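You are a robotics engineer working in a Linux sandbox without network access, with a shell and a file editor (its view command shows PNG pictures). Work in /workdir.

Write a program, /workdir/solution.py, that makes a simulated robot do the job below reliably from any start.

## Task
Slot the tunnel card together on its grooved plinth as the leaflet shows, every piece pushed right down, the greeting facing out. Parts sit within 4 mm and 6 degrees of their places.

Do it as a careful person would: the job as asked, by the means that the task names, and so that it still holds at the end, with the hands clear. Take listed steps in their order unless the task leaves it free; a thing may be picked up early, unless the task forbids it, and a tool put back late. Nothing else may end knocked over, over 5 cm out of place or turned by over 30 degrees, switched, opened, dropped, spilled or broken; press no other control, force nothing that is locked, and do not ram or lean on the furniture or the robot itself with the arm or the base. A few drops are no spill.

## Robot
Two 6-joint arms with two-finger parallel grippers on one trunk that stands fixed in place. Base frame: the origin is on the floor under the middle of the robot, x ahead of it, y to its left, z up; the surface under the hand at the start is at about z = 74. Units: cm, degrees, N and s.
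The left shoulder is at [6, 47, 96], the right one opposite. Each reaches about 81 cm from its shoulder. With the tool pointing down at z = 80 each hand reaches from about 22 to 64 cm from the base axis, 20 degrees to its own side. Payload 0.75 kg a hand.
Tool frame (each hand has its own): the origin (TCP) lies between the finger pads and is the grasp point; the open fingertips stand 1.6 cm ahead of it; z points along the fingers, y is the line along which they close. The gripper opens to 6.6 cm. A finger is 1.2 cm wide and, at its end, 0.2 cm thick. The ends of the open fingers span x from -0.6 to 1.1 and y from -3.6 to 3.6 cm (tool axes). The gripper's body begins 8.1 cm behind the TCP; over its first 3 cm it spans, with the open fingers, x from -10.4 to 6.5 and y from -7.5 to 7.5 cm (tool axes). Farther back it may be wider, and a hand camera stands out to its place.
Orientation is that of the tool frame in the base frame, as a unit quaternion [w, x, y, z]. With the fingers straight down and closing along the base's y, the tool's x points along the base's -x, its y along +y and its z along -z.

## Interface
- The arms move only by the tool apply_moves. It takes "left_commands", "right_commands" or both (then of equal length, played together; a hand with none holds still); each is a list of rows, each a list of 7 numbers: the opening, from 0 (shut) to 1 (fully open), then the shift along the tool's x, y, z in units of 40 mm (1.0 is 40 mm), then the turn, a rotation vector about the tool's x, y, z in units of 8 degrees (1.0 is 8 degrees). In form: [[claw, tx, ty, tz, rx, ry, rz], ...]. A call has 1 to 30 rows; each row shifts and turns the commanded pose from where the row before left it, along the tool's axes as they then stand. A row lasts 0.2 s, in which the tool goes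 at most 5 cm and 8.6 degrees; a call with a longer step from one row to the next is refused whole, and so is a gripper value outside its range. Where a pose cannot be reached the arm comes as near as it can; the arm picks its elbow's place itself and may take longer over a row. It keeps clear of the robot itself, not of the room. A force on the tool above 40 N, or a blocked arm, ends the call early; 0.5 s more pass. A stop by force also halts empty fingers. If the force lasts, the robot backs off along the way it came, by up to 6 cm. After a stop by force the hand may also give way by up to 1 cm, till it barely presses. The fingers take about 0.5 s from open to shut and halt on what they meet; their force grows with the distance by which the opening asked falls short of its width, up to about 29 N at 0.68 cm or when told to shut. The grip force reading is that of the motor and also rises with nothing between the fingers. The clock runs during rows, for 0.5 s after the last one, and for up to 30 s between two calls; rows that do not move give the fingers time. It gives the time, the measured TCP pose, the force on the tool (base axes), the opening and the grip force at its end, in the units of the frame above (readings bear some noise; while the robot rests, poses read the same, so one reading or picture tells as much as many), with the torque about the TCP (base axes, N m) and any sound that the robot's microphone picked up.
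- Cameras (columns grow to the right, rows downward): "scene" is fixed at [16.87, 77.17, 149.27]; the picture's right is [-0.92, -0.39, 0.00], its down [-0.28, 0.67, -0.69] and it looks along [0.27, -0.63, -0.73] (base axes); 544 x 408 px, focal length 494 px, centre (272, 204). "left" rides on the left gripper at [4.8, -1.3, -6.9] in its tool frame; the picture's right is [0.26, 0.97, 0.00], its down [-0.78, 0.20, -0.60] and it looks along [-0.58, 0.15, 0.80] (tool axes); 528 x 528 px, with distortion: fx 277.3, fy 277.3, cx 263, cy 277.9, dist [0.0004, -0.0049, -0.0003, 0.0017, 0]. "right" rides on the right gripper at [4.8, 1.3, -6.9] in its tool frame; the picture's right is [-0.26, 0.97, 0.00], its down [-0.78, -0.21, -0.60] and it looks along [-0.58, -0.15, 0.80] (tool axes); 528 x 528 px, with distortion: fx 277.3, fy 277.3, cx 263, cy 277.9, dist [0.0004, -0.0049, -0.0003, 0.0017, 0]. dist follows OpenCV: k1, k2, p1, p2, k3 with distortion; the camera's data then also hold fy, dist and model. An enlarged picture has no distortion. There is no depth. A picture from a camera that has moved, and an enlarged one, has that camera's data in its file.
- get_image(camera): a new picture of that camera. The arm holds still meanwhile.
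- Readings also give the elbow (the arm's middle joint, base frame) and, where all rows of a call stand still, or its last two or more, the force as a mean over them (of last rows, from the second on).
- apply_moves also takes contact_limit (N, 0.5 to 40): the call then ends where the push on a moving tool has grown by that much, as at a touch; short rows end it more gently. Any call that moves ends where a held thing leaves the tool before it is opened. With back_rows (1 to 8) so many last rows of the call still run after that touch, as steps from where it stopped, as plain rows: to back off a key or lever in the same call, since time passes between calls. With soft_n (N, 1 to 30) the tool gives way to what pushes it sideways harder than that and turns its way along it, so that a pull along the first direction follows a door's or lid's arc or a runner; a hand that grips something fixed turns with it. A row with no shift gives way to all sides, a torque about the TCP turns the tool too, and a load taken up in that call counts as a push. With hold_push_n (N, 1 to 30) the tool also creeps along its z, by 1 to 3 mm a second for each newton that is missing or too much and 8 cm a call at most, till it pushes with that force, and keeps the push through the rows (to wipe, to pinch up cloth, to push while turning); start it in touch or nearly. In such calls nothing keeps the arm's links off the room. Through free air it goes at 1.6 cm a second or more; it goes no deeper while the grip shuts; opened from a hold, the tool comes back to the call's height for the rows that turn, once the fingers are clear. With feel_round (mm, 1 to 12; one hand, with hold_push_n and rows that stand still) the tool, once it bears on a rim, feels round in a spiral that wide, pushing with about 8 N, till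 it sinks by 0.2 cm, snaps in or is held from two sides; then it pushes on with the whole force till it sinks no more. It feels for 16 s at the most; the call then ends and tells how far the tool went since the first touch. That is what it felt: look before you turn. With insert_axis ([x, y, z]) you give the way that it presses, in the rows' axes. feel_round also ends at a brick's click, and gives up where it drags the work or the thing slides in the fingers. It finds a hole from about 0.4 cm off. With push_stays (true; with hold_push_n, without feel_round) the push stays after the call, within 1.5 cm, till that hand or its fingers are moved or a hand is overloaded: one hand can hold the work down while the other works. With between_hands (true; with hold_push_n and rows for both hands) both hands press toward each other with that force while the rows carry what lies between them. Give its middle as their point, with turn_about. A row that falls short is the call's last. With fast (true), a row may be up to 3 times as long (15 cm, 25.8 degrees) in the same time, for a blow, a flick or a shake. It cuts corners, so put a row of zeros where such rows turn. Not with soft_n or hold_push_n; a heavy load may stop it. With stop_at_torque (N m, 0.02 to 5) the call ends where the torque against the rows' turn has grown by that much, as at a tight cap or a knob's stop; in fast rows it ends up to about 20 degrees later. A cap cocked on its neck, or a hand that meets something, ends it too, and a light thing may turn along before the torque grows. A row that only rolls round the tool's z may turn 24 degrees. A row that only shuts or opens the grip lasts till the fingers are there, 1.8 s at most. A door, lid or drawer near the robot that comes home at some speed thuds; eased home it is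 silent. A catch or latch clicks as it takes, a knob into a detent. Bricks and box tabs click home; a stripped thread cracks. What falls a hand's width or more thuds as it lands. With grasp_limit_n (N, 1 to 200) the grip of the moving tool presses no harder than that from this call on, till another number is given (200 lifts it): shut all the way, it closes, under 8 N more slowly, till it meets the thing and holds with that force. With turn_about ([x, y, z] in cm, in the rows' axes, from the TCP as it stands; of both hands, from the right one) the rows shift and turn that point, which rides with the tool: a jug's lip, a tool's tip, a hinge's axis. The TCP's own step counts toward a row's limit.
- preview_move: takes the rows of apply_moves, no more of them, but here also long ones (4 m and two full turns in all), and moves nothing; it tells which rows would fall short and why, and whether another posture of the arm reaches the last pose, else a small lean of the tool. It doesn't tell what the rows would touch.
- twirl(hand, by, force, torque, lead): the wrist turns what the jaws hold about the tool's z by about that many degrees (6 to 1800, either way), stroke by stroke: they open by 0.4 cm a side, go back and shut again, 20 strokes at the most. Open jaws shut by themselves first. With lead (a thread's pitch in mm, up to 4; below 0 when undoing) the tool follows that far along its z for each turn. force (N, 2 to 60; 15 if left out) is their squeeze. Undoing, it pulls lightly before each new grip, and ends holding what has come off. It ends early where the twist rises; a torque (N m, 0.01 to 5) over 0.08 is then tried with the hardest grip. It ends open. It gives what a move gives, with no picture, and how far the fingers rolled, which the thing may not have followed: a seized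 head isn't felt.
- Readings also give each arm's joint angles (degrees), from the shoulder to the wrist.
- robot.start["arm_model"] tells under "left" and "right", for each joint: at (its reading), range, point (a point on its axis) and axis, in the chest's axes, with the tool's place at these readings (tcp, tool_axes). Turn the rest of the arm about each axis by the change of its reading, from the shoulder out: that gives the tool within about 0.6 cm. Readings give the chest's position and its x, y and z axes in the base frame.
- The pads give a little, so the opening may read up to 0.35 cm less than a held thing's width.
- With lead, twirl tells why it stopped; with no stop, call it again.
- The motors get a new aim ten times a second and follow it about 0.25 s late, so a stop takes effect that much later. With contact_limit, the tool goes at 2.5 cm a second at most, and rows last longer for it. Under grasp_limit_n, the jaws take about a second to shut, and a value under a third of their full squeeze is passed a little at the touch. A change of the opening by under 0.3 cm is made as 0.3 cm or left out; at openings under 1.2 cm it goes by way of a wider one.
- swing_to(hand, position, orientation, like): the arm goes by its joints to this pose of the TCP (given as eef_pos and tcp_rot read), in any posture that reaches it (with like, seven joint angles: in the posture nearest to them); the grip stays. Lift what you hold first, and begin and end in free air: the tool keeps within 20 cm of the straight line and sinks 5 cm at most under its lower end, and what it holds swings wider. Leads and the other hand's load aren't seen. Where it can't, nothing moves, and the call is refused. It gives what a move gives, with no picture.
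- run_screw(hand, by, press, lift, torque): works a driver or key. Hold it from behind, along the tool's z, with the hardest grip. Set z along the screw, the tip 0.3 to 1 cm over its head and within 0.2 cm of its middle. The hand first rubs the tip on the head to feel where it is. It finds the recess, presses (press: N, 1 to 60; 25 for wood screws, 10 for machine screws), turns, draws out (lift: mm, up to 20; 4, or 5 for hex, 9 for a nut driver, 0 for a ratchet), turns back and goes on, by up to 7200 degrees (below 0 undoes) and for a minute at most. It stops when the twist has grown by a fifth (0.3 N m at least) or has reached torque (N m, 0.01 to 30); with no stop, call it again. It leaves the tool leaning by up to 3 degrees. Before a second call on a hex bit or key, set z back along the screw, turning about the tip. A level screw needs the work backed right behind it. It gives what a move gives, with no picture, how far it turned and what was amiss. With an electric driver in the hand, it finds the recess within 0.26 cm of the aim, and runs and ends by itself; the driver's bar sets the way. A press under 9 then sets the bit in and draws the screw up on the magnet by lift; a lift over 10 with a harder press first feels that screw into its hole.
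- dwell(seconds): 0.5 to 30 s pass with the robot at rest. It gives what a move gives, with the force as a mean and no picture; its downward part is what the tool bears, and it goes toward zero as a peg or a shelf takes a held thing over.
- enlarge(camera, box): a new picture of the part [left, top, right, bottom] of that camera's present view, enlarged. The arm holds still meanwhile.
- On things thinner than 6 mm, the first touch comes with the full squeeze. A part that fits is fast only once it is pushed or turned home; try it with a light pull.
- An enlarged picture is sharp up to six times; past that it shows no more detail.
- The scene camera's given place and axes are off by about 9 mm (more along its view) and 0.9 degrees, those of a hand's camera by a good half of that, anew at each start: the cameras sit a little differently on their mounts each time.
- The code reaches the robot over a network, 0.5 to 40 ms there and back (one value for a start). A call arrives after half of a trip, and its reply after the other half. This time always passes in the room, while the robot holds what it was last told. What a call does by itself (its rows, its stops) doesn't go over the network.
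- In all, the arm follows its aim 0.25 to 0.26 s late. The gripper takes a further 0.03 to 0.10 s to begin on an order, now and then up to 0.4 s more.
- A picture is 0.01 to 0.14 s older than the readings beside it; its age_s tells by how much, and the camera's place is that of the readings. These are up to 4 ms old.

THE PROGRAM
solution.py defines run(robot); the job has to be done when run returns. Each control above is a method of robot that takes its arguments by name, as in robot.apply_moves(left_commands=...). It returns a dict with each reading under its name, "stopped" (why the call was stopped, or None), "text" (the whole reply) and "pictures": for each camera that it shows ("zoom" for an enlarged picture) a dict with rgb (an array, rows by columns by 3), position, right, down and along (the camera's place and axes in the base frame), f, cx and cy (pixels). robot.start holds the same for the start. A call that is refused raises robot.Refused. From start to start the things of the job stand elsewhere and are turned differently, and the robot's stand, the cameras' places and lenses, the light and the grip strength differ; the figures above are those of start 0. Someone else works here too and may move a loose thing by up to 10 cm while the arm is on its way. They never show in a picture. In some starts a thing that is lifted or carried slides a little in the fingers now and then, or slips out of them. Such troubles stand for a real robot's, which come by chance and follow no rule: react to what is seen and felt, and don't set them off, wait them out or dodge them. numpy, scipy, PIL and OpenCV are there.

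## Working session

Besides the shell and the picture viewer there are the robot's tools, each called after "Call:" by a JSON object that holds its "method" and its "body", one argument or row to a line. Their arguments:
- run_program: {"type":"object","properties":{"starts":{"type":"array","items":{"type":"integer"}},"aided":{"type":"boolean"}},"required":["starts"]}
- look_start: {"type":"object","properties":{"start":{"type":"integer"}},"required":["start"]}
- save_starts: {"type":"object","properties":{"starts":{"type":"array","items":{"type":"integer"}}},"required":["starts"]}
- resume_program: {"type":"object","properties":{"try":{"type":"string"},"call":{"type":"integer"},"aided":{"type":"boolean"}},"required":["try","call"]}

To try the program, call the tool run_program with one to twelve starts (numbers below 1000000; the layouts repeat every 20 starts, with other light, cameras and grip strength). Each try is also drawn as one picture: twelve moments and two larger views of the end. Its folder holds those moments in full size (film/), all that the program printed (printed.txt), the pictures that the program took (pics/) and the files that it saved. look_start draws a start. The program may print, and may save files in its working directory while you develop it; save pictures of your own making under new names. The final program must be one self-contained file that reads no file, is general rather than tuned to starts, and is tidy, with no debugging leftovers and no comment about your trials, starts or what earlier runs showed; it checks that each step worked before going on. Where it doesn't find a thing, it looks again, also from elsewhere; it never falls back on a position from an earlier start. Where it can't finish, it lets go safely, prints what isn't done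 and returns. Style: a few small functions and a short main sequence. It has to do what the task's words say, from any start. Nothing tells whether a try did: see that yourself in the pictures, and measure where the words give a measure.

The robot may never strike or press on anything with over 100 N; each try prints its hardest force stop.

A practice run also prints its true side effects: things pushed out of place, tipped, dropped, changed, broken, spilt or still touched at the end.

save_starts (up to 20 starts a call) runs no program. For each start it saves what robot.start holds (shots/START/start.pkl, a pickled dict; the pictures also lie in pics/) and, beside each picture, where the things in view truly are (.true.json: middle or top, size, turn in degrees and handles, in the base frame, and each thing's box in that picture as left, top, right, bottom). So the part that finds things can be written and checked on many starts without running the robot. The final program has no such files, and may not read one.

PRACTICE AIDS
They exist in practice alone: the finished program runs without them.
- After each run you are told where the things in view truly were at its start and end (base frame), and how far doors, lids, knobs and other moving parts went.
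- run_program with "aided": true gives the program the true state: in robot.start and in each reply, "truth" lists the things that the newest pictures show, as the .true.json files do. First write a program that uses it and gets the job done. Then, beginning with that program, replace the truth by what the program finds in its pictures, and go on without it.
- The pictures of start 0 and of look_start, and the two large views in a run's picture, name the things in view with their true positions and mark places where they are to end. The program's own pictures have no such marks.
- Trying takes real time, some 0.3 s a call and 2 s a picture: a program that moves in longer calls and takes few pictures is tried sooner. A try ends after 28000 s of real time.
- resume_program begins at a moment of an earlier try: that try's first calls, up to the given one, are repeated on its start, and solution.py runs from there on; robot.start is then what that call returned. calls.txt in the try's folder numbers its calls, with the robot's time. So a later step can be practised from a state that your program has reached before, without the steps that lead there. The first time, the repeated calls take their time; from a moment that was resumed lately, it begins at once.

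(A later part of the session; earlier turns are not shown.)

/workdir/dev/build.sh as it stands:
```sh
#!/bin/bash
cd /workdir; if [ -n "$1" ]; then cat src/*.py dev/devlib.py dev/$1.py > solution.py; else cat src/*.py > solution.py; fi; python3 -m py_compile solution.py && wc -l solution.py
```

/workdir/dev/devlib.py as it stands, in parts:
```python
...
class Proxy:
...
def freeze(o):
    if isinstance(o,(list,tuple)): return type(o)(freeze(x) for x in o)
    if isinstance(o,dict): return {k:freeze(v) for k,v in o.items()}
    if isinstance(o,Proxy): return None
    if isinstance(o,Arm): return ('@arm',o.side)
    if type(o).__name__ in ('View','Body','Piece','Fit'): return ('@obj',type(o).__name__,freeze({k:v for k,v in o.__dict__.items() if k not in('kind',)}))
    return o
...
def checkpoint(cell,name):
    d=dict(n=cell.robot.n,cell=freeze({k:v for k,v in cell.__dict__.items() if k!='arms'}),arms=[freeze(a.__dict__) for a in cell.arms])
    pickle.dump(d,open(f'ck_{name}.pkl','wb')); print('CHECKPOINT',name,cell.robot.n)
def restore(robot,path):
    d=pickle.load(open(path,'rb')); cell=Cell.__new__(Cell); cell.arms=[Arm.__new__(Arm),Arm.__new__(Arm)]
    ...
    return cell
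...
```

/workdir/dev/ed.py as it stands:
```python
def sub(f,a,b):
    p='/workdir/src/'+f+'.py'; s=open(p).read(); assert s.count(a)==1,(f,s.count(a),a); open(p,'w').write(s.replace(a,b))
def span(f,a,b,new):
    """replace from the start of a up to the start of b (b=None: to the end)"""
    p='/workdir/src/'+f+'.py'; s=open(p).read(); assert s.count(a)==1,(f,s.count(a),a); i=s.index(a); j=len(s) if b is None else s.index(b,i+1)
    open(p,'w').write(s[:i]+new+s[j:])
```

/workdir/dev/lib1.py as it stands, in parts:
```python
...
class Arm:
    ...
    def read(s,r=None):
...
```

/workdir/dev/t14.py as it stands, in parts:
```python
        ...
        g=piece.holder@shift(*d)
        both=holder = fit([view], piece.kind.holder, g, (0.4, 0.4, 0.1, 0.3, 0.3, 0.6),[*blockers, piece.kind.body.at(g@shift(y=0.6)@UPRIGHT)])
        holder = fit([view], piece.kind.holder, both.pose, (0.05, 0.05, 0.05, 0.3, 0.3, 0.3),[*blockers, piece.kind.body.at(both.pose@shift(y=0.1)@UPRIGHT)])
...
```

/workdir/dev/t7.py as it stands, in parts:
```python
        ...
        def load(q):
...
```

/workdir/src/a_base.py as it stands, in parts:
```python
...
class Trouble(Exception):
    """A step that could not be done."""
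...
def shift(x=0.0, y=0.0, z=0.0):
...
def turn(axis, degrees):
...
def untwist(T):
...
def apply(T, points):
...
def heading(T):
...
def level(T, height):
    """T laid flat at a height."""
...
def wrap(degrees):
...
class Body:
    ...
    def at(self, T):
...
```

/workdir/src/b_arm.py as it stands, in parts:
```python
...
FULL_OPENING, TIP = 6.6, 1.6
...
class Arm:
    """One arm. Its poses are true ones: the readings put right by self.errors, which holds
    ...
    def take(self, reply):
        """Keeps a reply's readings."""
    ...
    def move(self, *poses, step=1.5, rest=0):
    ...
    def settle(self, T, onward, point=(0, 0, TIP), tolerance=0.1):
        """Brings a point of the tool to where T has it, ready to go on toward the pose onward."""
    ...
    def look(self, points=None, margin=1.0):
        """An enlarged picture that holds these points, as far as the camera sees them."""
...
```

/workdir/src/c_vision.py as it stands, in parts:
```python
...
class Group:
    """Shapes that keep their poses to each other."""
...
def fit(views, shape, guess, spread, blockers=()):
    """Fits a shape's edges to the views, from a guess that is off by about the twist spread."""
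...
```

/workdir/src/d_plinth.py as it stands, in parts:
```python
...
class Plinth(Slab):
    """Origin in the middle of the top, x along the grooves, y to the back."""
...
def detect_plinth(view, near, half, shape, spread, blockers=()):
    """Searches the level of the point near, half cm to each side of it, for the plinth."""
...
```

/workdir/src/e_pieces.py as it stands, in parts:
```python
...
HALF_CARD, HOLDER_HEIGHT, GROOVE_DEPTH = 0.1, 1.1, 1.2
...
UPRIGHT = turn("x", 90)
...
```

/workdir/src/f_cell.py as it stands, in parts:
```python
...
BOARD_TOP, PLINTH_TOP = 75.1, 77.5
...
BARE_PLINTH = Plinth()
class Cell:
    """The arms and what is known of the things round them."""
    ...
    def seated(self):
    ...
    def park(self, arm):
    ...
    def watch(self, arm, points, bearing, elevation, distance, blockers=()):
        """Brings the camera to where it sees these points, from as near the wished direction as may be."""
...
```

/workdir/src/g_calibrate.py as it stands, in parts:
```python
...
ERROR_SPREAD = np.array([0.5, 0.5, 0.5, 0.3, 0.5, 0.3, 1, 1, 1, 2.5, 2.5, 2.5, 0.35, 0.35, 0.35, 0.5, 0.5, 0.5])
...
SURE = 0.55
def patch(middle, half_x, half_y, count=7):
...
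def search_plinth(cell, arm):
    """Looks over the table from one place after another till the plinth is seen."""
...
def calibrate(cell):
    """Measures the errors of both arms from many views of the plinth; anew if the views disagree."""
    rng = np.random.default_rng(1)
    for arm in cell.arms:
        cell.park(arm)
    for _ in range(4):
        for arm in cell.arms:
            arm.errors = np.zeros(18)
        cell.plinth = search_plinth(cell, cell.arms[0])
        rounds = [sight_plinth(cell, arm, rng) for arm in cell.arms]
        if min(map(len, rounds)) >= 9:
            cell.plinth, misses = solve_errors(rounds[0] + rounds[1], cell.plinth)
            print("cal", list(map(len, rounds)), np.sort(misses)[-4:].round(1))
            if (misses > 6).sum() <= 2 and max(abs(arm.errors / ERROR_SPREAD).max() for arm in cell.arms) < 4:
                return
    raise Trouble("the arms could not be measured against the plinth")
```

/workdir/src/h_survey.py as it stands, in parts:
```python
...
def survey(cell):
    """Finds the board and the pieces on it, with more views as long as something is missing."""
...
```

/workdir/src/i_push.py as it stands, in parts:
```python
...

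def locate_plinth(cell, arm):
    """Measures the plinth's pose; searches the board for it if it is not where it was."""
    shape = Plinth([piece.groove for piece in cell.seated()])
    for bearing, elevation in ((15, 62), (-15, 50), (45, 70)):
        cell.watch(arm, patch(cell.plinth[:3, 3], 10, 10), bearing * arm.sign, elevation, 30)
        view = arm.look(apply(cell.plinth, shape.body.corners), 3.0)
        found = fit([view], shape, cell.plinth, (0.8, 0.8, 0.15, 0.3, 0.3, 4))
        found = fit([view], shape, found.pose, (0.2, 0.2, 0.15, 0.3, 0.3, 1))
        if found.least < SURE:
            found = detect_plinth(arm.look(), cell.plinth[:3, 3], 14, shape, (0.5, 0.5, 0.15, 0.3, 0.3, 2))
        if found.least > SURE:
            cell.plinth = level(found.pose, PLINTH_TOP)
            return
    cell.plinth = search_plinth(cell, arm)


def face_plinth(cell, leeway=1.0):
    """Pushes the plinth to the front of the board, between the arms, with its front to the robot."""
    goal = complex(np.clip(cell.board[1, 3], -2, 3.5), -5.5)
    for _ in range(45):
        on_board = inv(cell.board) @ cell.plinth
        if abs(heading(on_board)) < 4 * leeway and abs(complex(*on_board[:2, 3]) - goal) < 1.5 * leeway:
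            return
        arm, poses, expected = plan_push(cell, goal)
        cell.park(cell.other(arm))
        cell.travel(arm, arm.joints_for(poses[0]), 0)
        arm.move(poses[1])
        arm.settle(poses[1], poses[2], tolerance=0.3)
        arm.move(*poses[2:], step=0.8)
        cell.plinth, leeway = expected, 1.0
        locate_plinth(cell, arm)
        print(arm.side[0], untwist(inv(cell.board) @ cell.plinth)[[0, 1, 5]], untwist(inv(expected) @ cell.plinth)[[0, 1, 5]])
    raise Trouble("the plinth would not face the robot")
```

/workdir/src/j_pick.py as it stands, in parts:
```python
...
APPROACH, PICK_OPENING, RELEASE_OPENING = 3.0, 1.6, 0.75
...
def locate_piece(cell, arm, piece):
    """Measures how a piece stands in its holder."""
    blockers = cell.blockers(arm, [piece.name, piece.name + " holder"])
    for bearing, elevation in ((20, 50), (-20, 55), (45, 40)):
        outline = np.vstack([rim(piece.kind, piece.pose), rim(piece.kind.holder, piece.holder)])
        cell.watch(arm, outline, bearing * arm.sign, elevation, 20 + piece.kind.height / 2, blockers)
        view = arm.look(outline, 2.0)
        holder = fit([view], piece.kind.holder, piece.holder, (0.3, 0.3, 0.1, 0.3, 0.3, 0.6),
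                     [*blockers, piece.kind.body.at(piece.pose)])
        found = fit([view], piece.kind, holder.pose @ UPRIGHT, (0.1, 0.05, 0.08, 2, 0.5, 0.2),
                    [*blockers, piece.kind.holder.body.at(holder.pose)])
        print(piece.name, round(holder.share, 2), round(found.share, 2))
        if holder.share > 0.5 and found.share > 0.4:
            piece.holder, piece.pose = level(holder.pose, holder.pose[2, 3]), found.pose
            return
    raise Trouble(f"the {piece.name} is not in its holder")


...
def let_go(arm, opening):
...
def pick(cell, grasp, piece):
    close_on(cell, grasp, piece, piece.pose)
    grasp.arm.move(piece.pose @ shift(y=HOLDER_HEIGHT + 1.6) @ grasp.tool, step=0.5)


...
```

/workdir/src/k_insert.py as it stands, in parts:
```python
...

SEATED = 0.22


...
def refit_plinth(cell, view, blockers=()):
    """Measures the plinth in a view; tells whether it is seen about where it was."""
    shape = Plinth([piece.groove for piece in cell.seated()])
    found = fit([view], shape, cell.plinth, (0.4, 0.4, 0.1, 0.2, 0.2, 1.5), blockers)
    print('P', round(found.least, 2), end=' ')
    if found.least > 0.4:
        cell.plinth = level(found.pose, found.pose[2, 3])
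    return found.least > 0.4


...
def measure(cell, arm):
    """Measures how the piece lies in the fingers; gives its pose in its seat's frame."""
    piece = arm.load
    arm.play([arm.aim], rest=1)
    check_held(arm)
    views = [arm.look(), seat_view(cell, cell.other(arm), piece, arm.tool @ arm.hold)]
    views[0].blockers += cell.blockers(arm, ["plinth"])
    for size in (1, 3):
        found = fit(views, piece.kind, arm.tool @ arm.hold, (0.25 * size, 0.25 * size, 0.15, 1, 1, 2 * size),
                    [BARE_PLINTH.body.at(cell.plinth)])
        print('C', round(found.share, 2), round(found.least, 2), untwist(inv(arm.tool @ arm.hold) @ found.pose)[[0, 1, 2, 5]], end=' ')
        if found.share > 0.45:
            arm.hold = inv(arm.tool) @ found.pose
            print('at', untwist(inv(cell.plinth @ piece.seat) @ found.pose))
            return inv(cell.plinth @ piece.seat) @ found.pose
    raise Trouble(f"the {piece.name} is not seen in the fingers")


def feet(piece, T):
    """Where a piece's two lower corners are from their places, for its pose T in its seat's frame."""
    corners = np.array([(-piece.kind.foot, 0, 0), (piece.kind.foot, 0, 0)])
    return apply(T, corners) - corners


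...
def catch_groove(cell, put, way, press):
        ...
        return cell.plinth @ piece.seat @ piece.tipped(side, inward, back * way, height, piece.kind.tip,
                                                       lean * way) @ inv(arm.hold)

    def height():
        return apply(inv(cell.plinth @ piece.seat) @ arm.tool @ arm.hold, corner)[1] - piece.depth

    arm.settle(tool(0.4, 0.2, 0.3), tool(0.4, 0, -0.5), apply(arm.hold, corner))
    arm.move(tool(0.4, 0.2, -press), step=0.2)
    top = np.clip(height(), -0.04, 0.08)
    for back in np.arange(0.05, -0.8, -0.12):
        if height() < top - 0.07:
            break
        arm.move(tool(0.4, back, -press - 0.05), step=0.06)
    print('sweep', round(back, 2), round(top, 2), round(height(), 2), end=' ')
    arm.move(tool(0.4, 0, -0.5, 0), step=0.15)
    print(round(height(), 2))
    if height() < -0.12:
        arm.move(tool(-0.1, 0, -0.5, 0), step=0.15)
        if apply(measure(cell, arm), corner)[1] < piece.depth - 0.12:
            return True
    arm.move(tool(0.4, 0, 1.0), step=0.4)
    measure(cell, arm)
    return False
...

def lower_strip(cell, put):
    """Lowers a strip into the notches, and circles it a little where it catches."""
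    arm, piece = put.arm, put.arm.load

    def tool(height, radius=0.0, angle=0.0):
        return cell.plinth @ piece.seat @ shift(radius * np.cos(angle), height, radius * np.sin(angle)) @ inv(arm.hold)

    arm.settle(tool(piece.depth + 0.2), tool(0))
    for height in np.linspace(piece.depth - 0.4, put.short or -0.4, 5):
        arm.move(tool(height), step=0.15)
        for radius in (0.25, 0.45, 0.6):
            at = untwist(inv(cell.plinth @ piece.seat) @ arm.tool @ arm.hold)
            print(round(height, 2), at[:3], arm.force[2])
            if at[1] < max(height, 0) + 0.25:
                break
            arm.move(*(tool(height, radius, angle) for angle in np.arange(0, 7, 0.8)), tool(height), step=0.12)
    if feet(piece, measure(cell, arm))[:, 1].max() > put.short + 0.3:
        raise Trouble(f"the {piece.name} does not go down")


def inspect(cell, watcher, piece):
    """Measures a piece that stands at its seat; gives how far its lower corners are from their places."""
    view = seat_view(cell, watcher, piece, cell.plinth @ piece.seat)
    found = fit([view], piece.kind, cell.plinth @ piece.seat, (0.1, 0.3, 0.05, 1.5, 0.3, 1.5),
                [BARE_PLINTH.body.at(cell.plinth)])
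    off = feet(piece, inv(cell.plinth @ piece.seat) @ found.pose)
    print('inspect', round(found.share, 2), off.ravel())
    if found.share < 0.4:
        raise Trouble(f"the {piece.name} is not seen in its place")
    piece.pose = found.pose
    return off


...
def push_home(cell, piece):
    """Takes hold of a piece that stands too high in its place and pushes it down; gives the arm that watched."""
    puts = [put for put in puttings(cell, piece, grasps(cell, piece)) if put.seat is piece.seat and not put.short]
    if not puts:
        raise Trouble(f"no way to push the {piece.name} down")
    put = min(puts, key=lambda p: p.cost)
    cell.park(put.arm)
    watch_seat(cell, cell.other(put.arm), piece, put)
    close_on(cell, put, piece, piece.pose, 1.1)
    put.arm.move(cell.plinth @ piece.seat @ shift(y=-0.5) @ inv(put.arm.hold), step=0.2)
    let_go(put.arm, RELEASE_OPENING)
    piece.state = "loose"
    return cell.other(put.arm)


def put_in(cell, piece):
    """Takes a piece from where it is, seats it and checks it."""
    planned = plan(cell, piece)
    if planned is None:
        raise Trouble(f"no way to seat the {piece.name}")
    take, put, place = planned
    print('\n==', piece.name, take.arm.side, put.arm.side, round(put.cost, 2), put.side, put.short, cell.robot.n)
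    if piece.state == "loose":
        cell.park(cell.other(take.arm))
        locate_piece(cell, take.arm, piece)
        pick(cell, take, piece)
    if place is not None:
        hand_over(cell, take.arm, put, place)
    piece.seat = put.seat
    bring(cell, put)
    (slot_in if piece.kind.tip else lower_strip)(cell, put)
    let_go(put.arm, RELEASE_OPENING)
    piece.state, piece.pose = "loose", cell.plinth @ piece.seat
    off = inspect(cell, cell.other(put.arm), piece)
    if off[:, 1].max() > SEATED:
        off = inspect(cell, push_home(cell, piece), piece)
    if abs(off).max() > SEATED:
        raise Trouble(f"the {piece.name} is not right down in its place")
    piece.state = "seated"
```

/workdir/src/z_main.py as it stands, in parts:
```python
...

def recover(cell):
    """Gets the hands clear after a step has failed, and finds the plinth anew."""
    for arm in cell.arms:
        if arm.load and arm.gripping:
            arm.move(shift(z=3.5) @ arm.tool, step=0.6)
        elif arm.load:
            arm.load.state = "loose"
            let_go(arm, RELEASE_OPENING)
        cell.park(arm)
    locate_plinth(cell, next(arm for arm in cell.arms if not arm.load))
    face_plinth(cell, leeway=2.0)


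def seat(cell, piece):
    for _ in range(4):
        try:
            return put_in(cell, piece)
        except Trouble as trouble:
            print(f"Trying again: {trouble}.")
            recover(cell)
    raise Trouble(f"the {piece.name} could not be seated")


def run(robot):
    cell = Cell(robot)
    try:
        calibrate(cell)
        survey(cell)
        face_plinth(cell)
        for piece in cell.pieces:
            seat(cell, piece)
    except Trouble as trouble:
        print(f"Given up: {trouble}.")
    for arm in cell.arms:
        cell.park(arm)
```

```bash
cd /workdir && python3 - <<'E'
exec(open('/workdir/dev/ed.py').read())
sub('g_calibrate','''            print("cal", list(map(len, rounds)), np.sort(misses)[-4:].round(1))
            if (misses > 6).sum() <= 2 and max(abs(arm.errors / ERROR_SPREAD).max() for arm in cell.arms) < 4:
''','''            print("cal", list(map(len, rounds)), np.sort(misses)[-4:].round(1), *(arm.errors for arm in cell.arms), sep="\\n")
            if (misses > 6).sum() <= 2 and max(abs(arm.errors / ERROR_SPREAD).max() for arm in cell.arms) < 7:
''')
span('i_push','def locate_plinth','def face_plinth','''def track_plinth(view, shape, guess):
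    """Fits the plinth to a view, from a guess that is off by a centimetre or two."""
    rough = fit([view], shape, guess, (0.9, 0.9, 0.15, 0.3, 0.3, 5))
    return fit([view], shape, rough.pose, (0.2, 0.2, 0.15, 0.3, 0.3, 1))


def locate_plinth(cell, arm):
    """Measures the plinth's pose; searches round about if it is not where it was."""
    shape = Plinth(cell.seated())
    for bearing, elevation in ((15, 62), (-15, 50), (45, 70), (0, 40)):
        cell.watch(arm, patch(cell.plinth[:3, 3], 10, 10), bearing * arm.sign, elevation, 30)
        found = track_plinth(arm.look(apply(cell.plinth, shape.body.corners), 3.0), shape, cell.plinth)
        if found.least < SURE:
            view = arm.look()
            found = detect_plinth(view, cell.plinth[:3, 3], 14, shape, (0.5, 0.5, 0.15, 0.3, 0.3, 2))
            if found.least < SURE and cell.seated():
                guesses = itertools.product(np.arange(-10, 11, 2.5), np.arange(-10, 11, 2.5), (0, -16, 16))
                found = max((track_plinth(view, shape, cell.plinth @ shift(x, y) @ turn("z", angle))
                             for x, y, angle in guesses), key=lambda f: f.share + f.least)
        if found.least > SURE:
            cell.plinth = level(found.pose, PLINTH_TOP)
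            return
    cell.plinth = search_plinth(cell, arm)


''')
sub('k_insert','Plinth([piece.groove for piece in cell.seated()])','Plinth(cell.seated())')
E
cat > dev/t17.py <<'E'
exec(open('/workdir/dev/off.py').read())
R='runs/028_start20'; cell=restore(None,R+'/ck_left.pkl'); shape=Plinth(cell.seated())
ks=sorted(int(f.split('/v')[-1][:-4]) for f in glob.glob(R+'/v*.pkl')); ks=[k for k in ks if k>385][:6]
for k in ks:
    v=load(R+f'/v{k}.pkl'); f=track_plinth(v,shape,cell.plinth); print(k,v.f,round(f.share,2),round(f.least,2),untwist(inv(cell.plinth)@f.pose))
    if v.f<300:
      for g in (shift(6.1,-3.8)@turn('z',9),shift(-3.7,8.6)@turn('z',-22)):
        t=time.time(); G=cell.plinth@g
        f=detect_plinth(v, G[:3, 3], 14, shape, (0.5, 0.5, 0.15, 0.3, 0.3, 2)); print('  detect',round(f.share,2),round(f.least,2),untwist(inv(cell.plinth)@f.pose),time.time()-t)
        fs=sorted((track_plinth(v, shape, G @ shift(x, y) @ turn("z", angle)) for x, y, angle in itertools.product(np.arange(-10, 11, 2.5), np.arange(-10, 11, 2.5), (0, -16, 16))), key=lambda f: -f.share - f.least)
        print('  brute',time.time()-t,[(round(f.share,2),round(f.least,2),untwist(inv(cell.plinth)@f.pose)[[0,1,5]]) for f in fs[:8]])
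E
python3 dev/t17.py
```

```text
396 595.9 0.93 0.82 [-0.01  0.03 -0.   -0.08 -0.02 -0.07]
397 271.7 0.95 0.84 [-0.02  0.02  0.01 -0.05 -0.02 -0.04]
  detect 0.57 0.27 [   0.16   -4.75    0.01    0.01   -0.01 -177.69] 1.0845119953155518
  brute 16.351786375045776 [(np.float64(0.95), np.float64(0.84), array([-0.02,  0.02, -0.05])), (np.float64(0.95), np.float64(0.84), array([-0.02,  0.02, -0.04])), (np.float64(0.95), np.float64(0.84), array([-0.02,  0.02, -0.04])), (np.float64(0.94), np.float64(0.82), array([-0.02,  0.02, -0.04])), (np.float64(0.94), np.float64(0.82), array([-0.02,  0.02, -0.04])), (np.float64(0.94), np.float64(0.82), array([-0.02,  0.01, -0.05])), (np.float64(0.48), np.float64(0.42), array([16.93, -0.43,  2.65])), (np.float64(0.53), np.float64(0.36), array([-0.14, -9.96, -1.45]))]
  detect 0.57 0.27 [   0.15   -4.75    0.01    0.01   -0.01 -177.7 ] 0.9862031936645508
  brute 16.583342790603638 [(np.float64(0.95), np.float64(0.84), array([-0.02,  0.02, -0.05])), (np.float64(0.95), np.float64(0.84), array([-0.02,  0.02, -0.04])), (np.float64(0.94), np.float64(0.82), array([-0.02,  0.02, -0.05])), (np.float64(0.94), np.float64(0.82), array([-0.02,  0.02, -0.04])), (np.float64(0.49), np.float64(0.4), array([ 1.54, 17.97, -0.14])), (np.float64(0.47), np.float64(0.33), array([ 1.58, 12.76,  0.01])), (np.float64(0.4), np.float64(0.31), array([-1.59,  5.85,  2.18])), (np.float64(0.43), np.float64(0.27), array([-4.95, -1.47,  2.7 ]))]
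399 591.1 0.95 0.81 [-0.    0.   -0.02  0.12 -0.03 -0.15]
400 271.7 0.99 0.94 [ 0.01 -0.01 -0.01  0.11  0.01 -0.14]
  detect 0.99 0.89 [  0.01  -0.02   0.02   0.03  -0.13 179.87] 0.8598484992980957
  brute 15.182037353515625 [(np.float64(0.99), np.float64(0.94), array([ 0.01, -0.01, -0.14])), (np.float64(0.99), np.float64(0.94), array([ 0.01, -0.01, -0.14])), (np.float64(0.99), np.float64(0.94), array([ 0.01, -0.01, -0.14])), (np.float64(0.99), np.float64(0.94), array([ 0.01, -0.01, -0.13])), (np.float64(0.99), np.float64(0.94), array([ 0.01, -0.01, -0.13])), (np.float64(0.99), np.float64(0.94), array([ 0.01, -0.01, -0.13])), (np.float64(0.6), np.float64(0.52), array([14.78,  6.49, -1.46])), (np.float64(0.6), np.float64(0.47), array([14.79,  6.44, -1.55]))]
  detect 0.99 0.89 [  0.01  -0.02   0.02   0.03  -0.13 179.87] 0.9373359680175781
  brute 18.140742778778076 [(np.float64(0.99), np.float64(0.94), array([ 0.01, -0.01, -0.14])), (np.float64(0.99), np.float64(0.94), array([ 0.01, -0.01, -0.14])), (np.float64(0.99), np.float64(0.94), array([ 0.01, -0.01, -0.14])), (np.float64(0.99), np.float64(0.94), array([ 0.01, -0.01, -0.14])), (np.float64(0.57), np.float64(0.32), array([ 3.71, -0.11, -0.12])), (np.float64(0.49), np.float64(0.31), array([-0.  , -1.06, -0.12])), (np.float64(0.42), np.float64(0.35), array([-1.16, 20.9 , -0.25])), (np.float64(0.39), np.float64(0.34), array([-7.35, 20.98, -0.82]))]
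402 587.6 0.92 0.74 [-0.04  0.01 -0.01 -0.05  0.11 -0.06]
403 271.7 0.99 0.96 [-0.04 -0.01  0.01  0.    0.08 -0.11]
  detect 0.99 0.96 [-0.04 -0.01  0.01  0.01  0.06 -0.11] 0.5274548530578613
  brute 15.407552719116211 [(np.float64(0.99), np.float64(0.96), array([-0.05, -0.01, -0.11])), (np.float64(0.99), np.float64(0.96), array([-0.05, -0.01, -0.11])), (np.float64(0.99), np.float64(0.96), array([-0.04, -0.01, -0.11])), (np.float64(0.99), np.float64(0.96), array([-0.04, -0.01, -0.11])), (np.float64(0.99), np.float64(0.96), array([-0.05, -0.01, -0.11])), (np.float64(0.99), np.float64(0.96), array([-0.04, -0.01, -0.11])), (np.float64(0.52), np.float64(0.35), array([-0.76, -9.91,  2.4 ])), (np.float64(0.68), np.float64(0.19), array([ -0.46, -15.78,   2.76]))]
  detect 0.99 0.96 [-0.04 -0.01  0.01  0.01  0.06 -0.11] 0.7494261264801025
  brute 18.343903064727783 [(np.float64(0.99), np.float64(0.96), array([-0.04, -0.01, -0.11])), (np.float64(0.99), np.float64(0.96), array([-0.04, -0.01, -0.11])), (np.float64(0.99), np.float64(0.96), array([-0.04, -0.01, -0.11])), (np.float64(0.6), np.float64(0.34), array([ 1.87, 16.46, -0.01])), (np.float64(0.51), np.float64(0.39), array([ 4.55,  9.12, -0.27])), (np.float64(0.53), np.float64(0.34), array([-0.06, -1.42, -0.18])), (np.float64(0.49), np.float64(0.36), array([ 0.05, 16.44,  0.22])), (np.float64(0.48), np.float64(0.35), array([ 0.04, 13.14, -0.22]))]
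```

```bash
cd /workdir && python3 - <<'E'
exec(open('/workdir/dev/ed.py').read())
span('i_push','def locate_plinth','def face_plinth','''def refind_plinth(cell, view, shape):
    """Searches a view for the plinth, all round the place where it was."""
    if not cell.seated():
        return detect_plinth(view, cell.plinth[:3, 3], 14, shape, (0.5, 0.5, 0.15, 0.3, 0.3, 2))
    steps = np.arange(-10, 11, 2.5)
    return max((track_plinth(view, shape, cell.plinth @ shift(x, y) @ turn("z", angle))
                for x, y, angle in itertools.product(steps, steps, (0, -16, 16))), key=lambda f: f.share + f.least)


def locate_plinth(cell, arm):
    """Measures the plinth's pose; searches for it if it is not where it was."""
    shape = Plinth(cell.seated())
    for bearing, elevation in ((15, 62), (-15, 50), (45, 70), (0, 40)):
        cell.watch(arm, patch(cell.plinth[:3, 3], 10, 10), bearing * arm.sign, elevation, 30)
        found = track_plinth(arm.look(apply(cell.plinth, shape.body.corners), 3.0), shape, cell.plinth)
        if found.least < SURE:
            found = refind_plinth(cell, arm.look(), shape)
        if found.least > SURE:
            cell.plinth = level(found.pose, PLINTH_TOP)
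            return
    if cell.seated():
        raise Trouble("the plinth is lost from sight")
    cell.plinth = search_plinth(cell, arm)


''')
span('j_pick','        holder = fit([view], piece.kind.holder','        print(piece.name, round','''        holder = fit([view], piece.kind.holder, piece.holder, (0.3, 0.3, 0.05, 0.3, 0.3, 0.6), blockers)
        found = fit([view], piece.kind, holder.pose @ UPRIGHT, (0.25, 0.05, 0.08, 2.5, 0.5, 0.2),
                    [*blockers, piece.kind.holder.body.at(holder.pose)])
''')
span('k_insert','    for size in (1, 3):','def feet','''    pinch = shift(*apply(inv(arm.hold), (0, 0, TIP)))
    shape, guess = Group([(piece.kind, inv(pinch))]), arm.tool @ arm.hold @ pinch
    fits = [fit(views, shape, guess, spread, [BARE_PLINTH.body.at(cell.plinth)]) for spread in HOLD_SPREADS]
    found = fits[np.argmax([f.share - 0.06 * rank for rank, f in enumerate(fits)])]
    print('C', np.array([f.share for f in fits]), untwist(inv(guess) @ found.pose), end=' ')
    if found.share < 0.45:
        raise Trouble(f"the {piece.name} is not seen in the fingers")
    arm.hold = inv(arm.tool) @ found.pose @ inv(pinch)
    print('at', untwist(inv(cell.plinth @ piece.seat) @ arm.tool @ arm.hold))
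    return inv(cell.plinth @ piece.seat) @ arm.tool @ arm.hold


''')
sub('k_insert','SEATED = 0.22\n','SEATED = np.array([0.33, 0.22, 0.33])\nHOLD_SPREADS = [(0.1, 0.05, 0.1, 0.7, 0.7, 0.7), (0.25, 0.25, 0.15, 1, 1, 2), (0.7, 0.7, 0.15, 1, 1, 7)]\n')
sub('k_insert','''    print('P', round(found.least, 2), end=' ')''','''    print('P', round(found.least, 2), untwist(inv(cell.plinth) @ found.pose)[[0, 1, 5]], end=' ')''')
sub('k_insert','''        arm.move(tool(0.4, back, -press - 0.05), step=0.06)
''','''        arm.move(tool(0.4, back, -press - 0.05), step=0.06)
        print(apply(inv(cell.plinth @ piece.seat) @ arm.tool @ arm.hold, corner)[[2, 1]] - (0, piece.depth), end='')
''')
sub('k_insert','''    top = np.clip(height(), -0.04, 0.08)
''','''    top = np.clip(height(), -0.04, 0.08)
    print(apply(inv(cell.plinth @ piece.seat) @ arm.tool @ arm.hold, corner)[[2, 1]] - (0, piece.depth), end='')
''')
span('k_insert','def lower_strip','def inspect','''def lower_strip(cell, put):
    """Lowers a strip into the notches, circles it a little where it catches, and sets the frames upright by it."""
    arm, piece = put.arm, put.arm.load

    def tool(height, radius=0.0, angle=0.0):
        return cell.plinth @ piece.seat @ shift(radius * np.cos(angle), height, radius * np.sin(angle)) @ inv(arm.hold)

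    def place():
        return (inv(cell.plinth @ piece.seat) @ arm.tool @ arm.hold)[:3, 3]

    arm.settle(tool(piece.depth + 0.2), tool(0))
    for height in np.linspace(piece.depth - 0.4, put.short or -0.2, 5):
        arm.move(tool(height), step=0.15)
        for radius in (0.25, 0.45, 0.6):
            print(round(height, 2), place(), arm.force[2])
            if place()[1] < max(height, 0) + 0.25:
                break
            arm.move(*(tool(height, radius, angle) for angle in np.arange(0, 7, 0.8)), tool(height), step=0.12)
    if feet(piece, measure(cell, arm))[:, 1].max() > put.short + 0.3:
        raise Trouble(f"the {piece.name} does not go down")
    lead = 0.0
    for _ in range(5):
        if abs(place()[0]) < 0.1:
            break
        lead -= 0.7 * place()[0]
        arm.move(tool(put.short or -0.05, lead), step=0.06)
        print('centre', place())


''')
sub('k_insert','''    if off[:, 1].max() > SEATED:
        off = inspect(cell, push_home(cell, piece), piece)
    if abs(off).max() > SEATED:''','''    if off[:, 1].max() > SEATED[1]:
        off = inspect(cell, push_home(cell, piece), piece)
    if np.any(abs(off) > SEATED):''')
sub('k_insert','''    piece.state, piece.pose = "loose", cell.plinth @ piece.seat
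''','''    piece.state, piece.pose = "standing", cell.plinth @ piece.seat
''')
sub('k_insert','''    let_go(put.arm, RELEASE_OPENING)
    piece.state = "loose"
''','''    let_go(put.arm, RELEASE_OPENING)
    piece.state = "standing"
''')
sub('k_insert','''        locate_piece(cell, take.arm, piece)
        pick(cell, take, piece)
''','''        locate_piece(cell, take.arm, piece)
    if piece.state != "held":
        pick(cell, take, piece)
''')
sub('j_pick','shift(y=HOLDER_HEIGHT + 1.6)','shift(y=piece.depth + 1.5)')
span('z_main','def recover',None,'''def recover(cell):
    """Gets the hands clear after a step has failed, and finds the plinth anew."""
    for arm in cell.arms:
        if arm.load and not arm.gripping:
            arm.load.state = "loose"
            let_go(arm, RELEASE_OPENING)
        elif arm.tool[2, 3] < PLINTH_TOP + 14:
            arm.move(shift(z=3.5) @ arm.tool, step=0.6)
        cell.park(arm)
    locate_plinth(cell, next(arm for arm in cell.arms if not arm.load))
    face_plinth(cell, leeway=2.0)


def seat(cell, piece):
    for attempt in range(5):
        try:
            if attempt:
                recover(cell)
            return put_in(cell, piece)
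        except Trouble as trouble:
            print(f"Trying again: {trouble}.")
    raise Trouble(f"the {piece.name} could not be seated")


def run(robot):
    cell = Cell(robot)
    try:
        calibrate(cell)
        survey(cell)
        face_plinth(cell)
        for piece in cell.pieces:
            seat(cell, piece)
    except Trouble as trouble:
        print(f"Given up: {trouble}.")
    for arm in cell.arms:
        cell.park(arm)
''')
E
cat > dev/full.py <<'E'
import traceback
_run=run; _seat=seat; _look=Arm.look; _Cell=Cell; CELL=[]
def tpose(t):
    return shift(*t['centre'])@turn('z',t['yaw'])
def report(cell):
    tr=cell.robot.truth
    if not tr: return ''
    P=[t for t in tr if 'plinth' in t['name']]
    if not P: return 'no plinth'
    P=shift(z=1.2)@tpose(P[0]); out=[]
    for p in cell.pieces:
        c=[t for t in tr if t['name'].split()[0]==p.name.split()[0] or ('strip' in p.name and 'strip' in t['name'])]
        if not c: out.append(p.name[:3]+'?'); continue
        want=apply(p.seat,(0,p.kind.height/2,0)); e,t=min(((apply(inv(P),t['centre'])-want,t) for t in c),key=lambda x:norm(x[0]))
        yaw=wrap(t['yaw']-heading(P@p.seat)); yaw=wrap(2*yaw)/2 if 'strip' in p.name else yaw
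        out.append(f"{p.name[:3]} {norm(e):.2f}"+(f"{e}" if norm(e)>0.2 else '')+(f" t{t['tilt']}" if t['tilt']>1 else '')+(f" y{yaw:.0f}" if abs(yaw)>2.5 else ''))
    return ' '.join(out)
def seat(cell,piece):
    CELL[:]=[cell]; checkpoint(cell,piece.name[:5].strip()); _seat(cell,piece)
def look(s,*a):
    v=_look(s,*a); v.rgb=np.asarray(v.rgb,'uint8'); pickle.dump(freeze(v),open(f'v{s.robot.n}.pkl','wb'))
    if s.robot.truth: open('truth.txt','a').write(f"{s.robot.n} "+'; '.join(f"{t['name'][:6]} {t['centre']} {t['yaw']} {t['tilt']}" for t in s.robot.truth)+'\n')
    return v
Arm.look=look
def logged(job,robot):
    out=sys.stdout; log=open('log.txt','w'); sys.stdout=log
    try: job()
    finally:
        sys.stdout=out; log.close(); t=open('log.txt').read().split('\n')
        print('\n'.join(l[l.find('Trying'):][14:150] for l in t if 'Trying' in l)); print('\n'.join(l[l.find('Given'):] for l in t if 'Given' in l))
        if CELL and robot.start.get('truth') is not None:
            CELL[0].robot.get_image(camera='scene'); r=report(CELL[0]); print(r); open('log.txt','a').write('REPORT '+r+'\n')
def run(robot):
    logged(lambda:_run(Proxy(robot)),robot)
E
dev/build.sh full; python3 dev/t14.py | cut -c1-100 | head -8
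```

```text
1513 solution.py
20 yellow 0.82 0.82 0.87 [-0.02  0.2   0.02] -0.2 | 0.82 0.82 0.87 [-0.02  0.2   0.02] -0.2 | 0.98 0
20 purple 0.95 0.96 0.74 [ 0.03  0.18 -0.06] 3.6 | 0.96 0.96 0.74 [ 0.03  0.18 -0.06] 3.6 | 0.98 0.9
20 green  0.99 0.99 0.76 [-0.12  0.22  0.02] 3.8 | 0.99 0.99 0.77 [-0.12  0.22  0.02] 3.8 | 1.00 0.9
20 pink f 0.94 0.94 0.70 [ 0.06  0.04 -0.06] 3.8 | 0.95 0.94 0.69 [ 0.06  0.04 -0.07] 3.8 | 0.94 0.9
20 white  0.90 0.90 0.83 [-0.04  0.2   0.  ] 3.7 | 0.90 0.90 0.84 [-0.04  0.2   0.  ] 3.7 | 0.95 0.9
20 left s 0.72 0.73 0.93 [ 0.01 -0.03 -0.05] 0.1 | 0.77 0.72 0.90 [ 0.04  0.01 -0.1 ] -0.1 | 0.73 0.
24 yellow 0.79 0.79 0.72 [ 0.02  0.14 -0.04] -0.3 | 0.79 0.79 0.73 [ 0.02  0.14 -0.05] -0.3 | 1.00 0
24 purple 0.98 0.99 0.89 [ 0.13  0.24 -0.02] 3.5 | 0.98 0.99 0.89 [ 0.13  0.24 -0.02] 3.5 | 1.00 0.9
```

Call:
{"method": "run_program", "body": {
  "starts": [40,41,42,43,44,45,46,47,48,49,50,51],
  "aided": true
}}

```text
start 40: the program crashed; ended at 385 s after 135 calls; force stops 0; side effects: none; picture: runs/029_start40/film.png
truly, at the start (base frame, cm): grooved plinth middle [43.7, 11.2, 76.3], turned 87.0 degrees; yellow back panel middle [50.7, 45.1, 80.7], turned -90.0 degrees; purple frame middle [41.3, -18.6, 80.7], turned -90.0 degrees; green frame middle [31.4, 44.9, 80.7], turned -90.0 degrees; pink frame middle [50.8, -18.5, 80.7], turned -90.0 degrees; white frame middle [40.9, 45.0, 80.7], turned -90.0 degrees; slotted strip middle [45.8, 30.0, 76.8], turned -90.0 degrees; slotted strip middle [36.3, 30.0, 76.8], turned -90.0 degrees; orange card butterfly middle [32.0, -15.8, 78.1], turned -90.0 degrees; blue card butterfly middle [32.0, -3.8, 78.1], turned -90.0 degrees; greeting plaque middle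 [44.0, -3.6, 76.9], turned -90.0 degrees; grey project board middle [40.9, 13.2, 75.1], turned -90.0 degrees; tunnel card leaflet middle [70.1, 5.8, 87.3], turned -94.0 degrees
truly, at the end (base frame, cm): grooved plinth middle [35.9, 10.7, 76.3], turned -90.0 degrees; yellow back panel middle [50.7, 45.1, 80.7], turned -90.0 degrees; purple frame middle [41.2, -18.6, 80.7], turned -90.0 degrees; green frame middle [31.3, 44.9, 80.7], turned -90.0 degrees; pink frame middle [50.7, -18.5, 80.7], turned -90.0 degrees; white frame middle [40.8, 45.0, 80.7], turned -90.0 degrees; slotted strip middle [45.8, 30.0, 76.8], turned -90.0 degrees; slotted strip middle [36.3, 30.0, 76.8], turned -90.0 degrees; orange card butterfly middle [32.1, -15.8, 78.1], turned -90.0 degrees; blue card butterfly middle [32.0, -3.8, 78.1], turned -90.0 degrees; greeting plaque middle [44.0, -3.6, 76.9], turned -90.0 degrees; grey project board middle [40.9, 13.2, 75.1], turned -90.0 degrees; towel middle [61.5, 75.8, 74.8], its own corners [[73.3, 90.8, 74.3], [55.2, 92.2, 74.1], [53.7, 60.7, 74.1], [66.7, 60.2, 74.1]], 44% lying open


yel 35.58[-34.4   9.   -1.2] pur 29.36[29.3  1.5 -1.2] t4 gre 34.81[-34.2  -6.4  -1.2] t4 pin 32.85[29.2 15.  -1.2] t4 whi 35.05[-34.3   7.1  -1.2] t4 lef 17.68[-14.16  -1.4  -10.5 ] y-90 rig 26.64[-24.44  -1.4  -10.5 ] y-90 ora 31.83[31.8  0.4 -1.2] blu 9.28[ 9.2  0.3 -1.2] gre 20.26[14.3 14.3 -1.2]
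Traceback (most recent call last):
  File "solution.py", line 1513, in run
    logged(lambda:_run(Proxy(robot)),robot)
    ~~~~~~^^^^^^^^^^^^^^^^^^^^^^^^^^^^^^^^^
  File "solution.py", line 1506, in logged
    try: job()
         ~~~^^
  File "solution.py", line 1513, in <lambda>
    logged(lambda:_run(Proxy(robot)),robot)
                  ~~~~^^^^^^^^^^^^^^
  File "solution.py", line 1422, in run
    seat(cell, piece)
    ~~~~^^^^^^^^^^^^^
  File "solution.py", line 1498, in seat
    CELL[:]=[cell]; checkpoint(cell,piece.name[:5].strip()); _seat(cell,piece)
                                                             ~~~~~^^^^^^^^^^^^
  File "solution.py", line 1409, in seat
    return put_in(cell, piece)
  File "solution.py", line 1371, in put_in
    locate_piece(cell, take.arm, piece)
    ~~~~~~~~~~~~^^^^^^^^^^^^^^^^^^^^^^^
  File "solution.py", line 1138, in locate_piece
    view = arm.look(outline, 2.0)
  File "solution.py", line 1501, in look
    if s.robot.truth: open('truth.txt','a').write(f"{s.robot.n} "+'; '.join(f"{t['name'][:6]} {t['centre']} {t['yaw']} {t['tilt']}" for t in s.robot.truth)+'\n')
                                                                  ~~~~~~~~~^^^^^^^^^^^^^^^^^^^^^^^^^^^^^^^^^^^^^^^^^^^^^^^^^^^^^^^^^^^^^^^^^^^^^^^^^^^^^^^^
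  File "solution.py", line 1501, in <genexpr>
    if s.robot.truth: open('truth.txt','a').write(f"{s.robot.n} "+'; '.join(f"{t['name'][:6]} {t['centre']} {t['yaw']} {t['tilt']}" for t in s.robot.truth)+'\n')
                                                                                                             ~^^^^^^^
KeyError: 'yaw'

start 41: the program crashed; ended at 369 s after 133 calls; force stops 0; side effects: none; picture: runs/029_start41/film.png
truly, at the start (base frame, cm): grooved plinth middle [37.3, 6.7, 76.3], turned 90.0 degrees; yellow back panel middle [50.9, 40.5, 80.7], turned -91.0 degrees; purple frame middle [39.6, -22.8, 80.7], turned -91.0 degrees; green frame middle [31.6, 41.0, 80.7], turned -91.0 degrees; pink frame middle [49.1, -23.0, 80.7], turned -91.0 degrees; white frame middle [41.1, 40.8, 80.7], turned -91.0 degrees; slotted strip middle [45.5, 25.7, 76.8], turned -91.0 degrees; slotted strip middle [36.0, 25.9, 76.8], turned -91.0 degrees; orange card butterfly middle [30.5, -19.8, 78.1], turned -91.0 degrees; blue card butterfly middle [30.7, -7.8, 78.1], turned -91.0 degrees; greeting plaque middle [42.7, -7.9, 76.9], turned -91.0 degrees; grey project board middle [40.1, 9.0, 75.1], turned -91.0 degrees; tunnel card leaflet middle [70.9, 7.5, 87.3], turned -87.0 degrees
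truly, at the end (base frame, cm): grooved plinth middle [34.0, 6.3, 76.3], turned -95.0 degrees; yellow back panel middle [50.9, 40.5, 80.7], turned -91.0 degrees; purple frame middle [39.6, -22.8, 80.7], turned -91.0 degrees; green frame middle [31.5, 41.0, 80.7], turned -91.0 degrees; pink frame middle [49.0, -23.0, 80.7], turned -91.0 degrees; white frame middle [41.0, 40.8, 80.7], turned -91.0 degrees; slotted strip middle [45.5, 25.7, 76.8], turned -91.0 degrees; slotted strip middle [36.0, 25.9, 76.8], turned -91.0 degrees; orange card butterfly middle [30.5, -19.8, 78.1], turned -91.0 degrees; blue card butterfly middle [30.7, -7.8, 78.1], turned -91.0 degrees; greeting plaque middle [42.7, -7.9, 76.9], turned -91.0 degrees; grey project board middle [40.1, 9.0, 75.1], turned -91.0 degrees; towel middle [61.5, 70.8, 74.8], its own corners [[73.3, 85.8, 74.3], [55.2, 87.2, 74.1], [53.7, 55.7, 74.1], [66.7, 55.2, 74.1]], 44% lying open


yel 36.46[-35.54   8.05  -1.2 ] y4 pur 28.85[28.5   4.31 -1.2 ] t4 y4 gre 35.14[-34.35  -7.31  -1.2 ] t4 y4 pin 33.04[27.88 17.7  -1.2 ] t4 y4 whi 35.54[-34.98   6.17  -1.2 ] t4 y4 lef 18.01[-14.56  -1.52 -10.5 ] y-86 rig 27.01[-24.84  -1.52 -10.5 ] y-86 ora 31.77[31.61  2.99 -1.2 ] y4 blu 9.36[ 9.03  2.14 -1.2 ] y4 gre 20.98[13.39 16.1  -1.2 ] y4
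Traceback (most recent call last):
  File "solution.py", line 1513, in run
    logged(lambda:_run(Proxy(robot)),robot)
    ~~~~~~^^^^^^^^^^^^^^^^^^^^^^^^^^^^^^^^^
  File "solution.py", line 1506, in logged
    try: job()
         ~~~^^
  File "solution.py", line 1513, in <lambda>
    logged(lambda:_run(Proxy(robot)),robot)
                  ~~~~^^^^^^^^^^^^^^
  File "solution.py", line 1422, in run
    seat(cell, piece)
    ~~~~^^^^^^^^^^^^^
  File "solution.py", line 1498, in seat
    CELL[:]=[cell]; checkpoint(cell,piece.name[:5].strip()); _seat(cell,piece)
                                                             ~~~~~^^^^^^^^^^^^
  File "solution.py", line 1409, in seat
    return put_in(cell, piece)
  File "solution.py", line 1371, in put_in
    locate_piece(cell, take.arm, piece)
    ~~~~~~~~~~~~^^^^^^^^^^^^^^^^^^^^^^^
  File "solution.py", line 1138, in locate_piece
    view = arm.look(outline, 2.0)
  File "solution.py", line 1501, in look
    if s.robot.truth: open('truth.txt','a').write(f"{s.robot.n} "+'; '.join(f"{t['name'][:6]} {t['centre']} {t['yaw']} {t['tilt']}" for t in s.robot.truth)+'\n')
                                                                  ~~~~~~~~~^^^^^^^^^^^^^^^^^^^^^^^^^^^^^^^^^^^^^^^^^^^^^^^^^^^^^^^^^^^^^^^^^^^^^^^^^^^^^^^^
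  File "solution.py", line 1501, in <genexpr>
    if s.robot.truth: open('truth.txt','a').write(f"{s.robot.n} "+'; '.join(f"{t['name'][:6]} {t['centre']} {t['yaw']} {t['tilt']}" for t in s.robot.truth)+'\n')
                                                                                                             ~^^^^^^^
KeyError: 'yaw'

start 42: the program crashed; ended at 285 s after 103 calls; force stops 0; side effects: none; picture: runs/029_start42/film.png
truly, at the start (base frame, cm): grooved plinth middle [41.8, 6.6, 76.3], turned -83.0 degrees; yellow back panel middle [46.5, 40.1, 80.7], turned -90.0 degrees; purple frame middle [37.3, -23.6, 80.7], turned -90.0 degrees; green frame middle [27.2, 39.9, 80.7], turned -90.0 degrees; pink frame middle [46.8, -23.5, 80.7], turned -90.0 degrees; white frame middle [36.7, 40.0, 80.7], turned -90.0 degrees; slotted strip middle [41.6, 25.0, 76.8], turned -90.0 degrees; slotted strip middle [32.1, 24.9, 76.8], turned -90.0 degrees; orange card butterfly middle [28.0, -20.9, 78.1], turned -90.0 degrees; blue card butterfly middle [27.9, -8.9, 78.1], turned -90.0 degrees; greeting plaque middle [39.9, -8.6, 76.9], turned -90.0 degrees; grey project board middle [36.8, 8.2, 75.1], turned -90.0 degrees; tunnel card leaflet middle [64.9, -1.5, 87.3], turned -84.0 degrees
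truly, at the end (base frame, cm): grooved plinth middle [32.0, 4.9, 76.3], turned -89.0 degrees; yellow back panel middle [46.5, 40.1, 80.7], turned -90.0 degrees; purple frame middle [37.3, -23.6, 80.7], turned -90.0 degrees; green frame middle [27.2, 39.9, 80.7], turned -90.0 degrees; pink frame middle [46.7, -23.5, 80.7], turned -90.0 degrees; white frame middle [36.7, 40.0, 80.7], turned -90.0 degrees; slotted strip middle [41.6, 25.0, 76.8], turned -90.0 degrees; slotted strip middle [32.1, 24.9, 76.8], turned -90.0 degrees; orange card butterfly middle [28.0, -20.9, 78.1], turned -90.0 degrees; blue card butterfly middle [27.9, -8.9, 78.1], turned -90.0 degrees; greeting plaque middle [39.9, -8.6, 76.9], turned -90.0 degrees; grey project board middle [36.8, 8.2, 75.1], turned -90.0 degrees; towel middle [56.5, 70.8, 74.8], its own corners [[68.4, 85.8, 74.3], [50.2, 87.2, 74.1], [48.8, 55.7, 74.1], [61.8, 55.1, 74.1]], 44% lying open


yel 36.18[-34.94   9.31  -1.2 ] pur 28.63[28.59  1.   -1.2 ] t3 gre 35.61[-35.08  -5.99  -1.2 ] t3 pin 32.09[28.65 14.4  -1.2 ] t3 whi 35.83[-35.01   7.51  -1.2 ] t4 lef 18.24[-14.86  -1.35 -10.5 ] y89 rig 27.27[-25.14  -1.35 -10.5 ] y89 ora 31.05[31.03 -0.25 -1.2 ] blu 8.51[ 8.43 -0.14 -1.2 ] gre 19.48[13.64 13.86 -1.2 ]
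Traceback (most recent call last):
  File "solution.py", line 1513, in run
    logged(lambda:_run(Proxy(robot)),robot)
    ~~~~~~^^^^^^^^^^^^^^^^^^^^^^^^^^^^^^^^^
  File "solution.py", line 1506, in logged
    try: job()
         ~~~^^
  File "solution.py", line 1513, in <lambda>
    logged(lambda:_run(Proxy(robot)),robot)
                  ~~~~^^^^^^^^^^^^^^
  File "solution.py", line 1422, in run
    seat(cell, piece)
    ~~~~^^^^^^^^^^^^^
  File "solution.py", line 1498, in seat
    CELL[:]=[cell]; checkpoint(cell,piece.name[:5].strip()); _seat(cell,piece)
                                                             ~~~~~^^^^^^^^^^^^
  File "solution.py", line 1409, in seat
    return put_in(cell, piece)
  File "solution.py", line 1371, in put_in
    locate_piece(cell, take.arm, piece)
    ~~~~~~~~~~~~^^^^^^^^^^^^^^^^^^^^^^^
  File "solution.py", line 1138, in locate_piece
    view = arm.look(outline, 2.0)
  File "solution.py", line 1501, in look
    if s.robot.truth: open('truth.txt','a').write(f"{s.robot.n} "+'; '.join(f"{t['name'][:6]} {t['centre']} {t['yaw']} {t['tilt']}" for t in s.robot.truth)+'\n')
                                                                  ~~~~~~~~~^^^^^^^^^^^^^^^^^^^^^^^^^^^^^^^^^^^^^^^^^^^^^^^^^^^^^^^^^^^^^^^^^^^^^^^^^^^^^^^^
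  File "solution.py", line 1501, in <genexpr>
    if s.robot.truth: open('truth.txt','a').write(f"{s.robot.n} "+'; '.join(f"{t['name'][:6]} {t['centre']} {t['yaw']} {t['tilt']}" for t in s.robot.truth)+'\n')
                                                                                                             ~^^^^^^^
KeyError: 'yaw'

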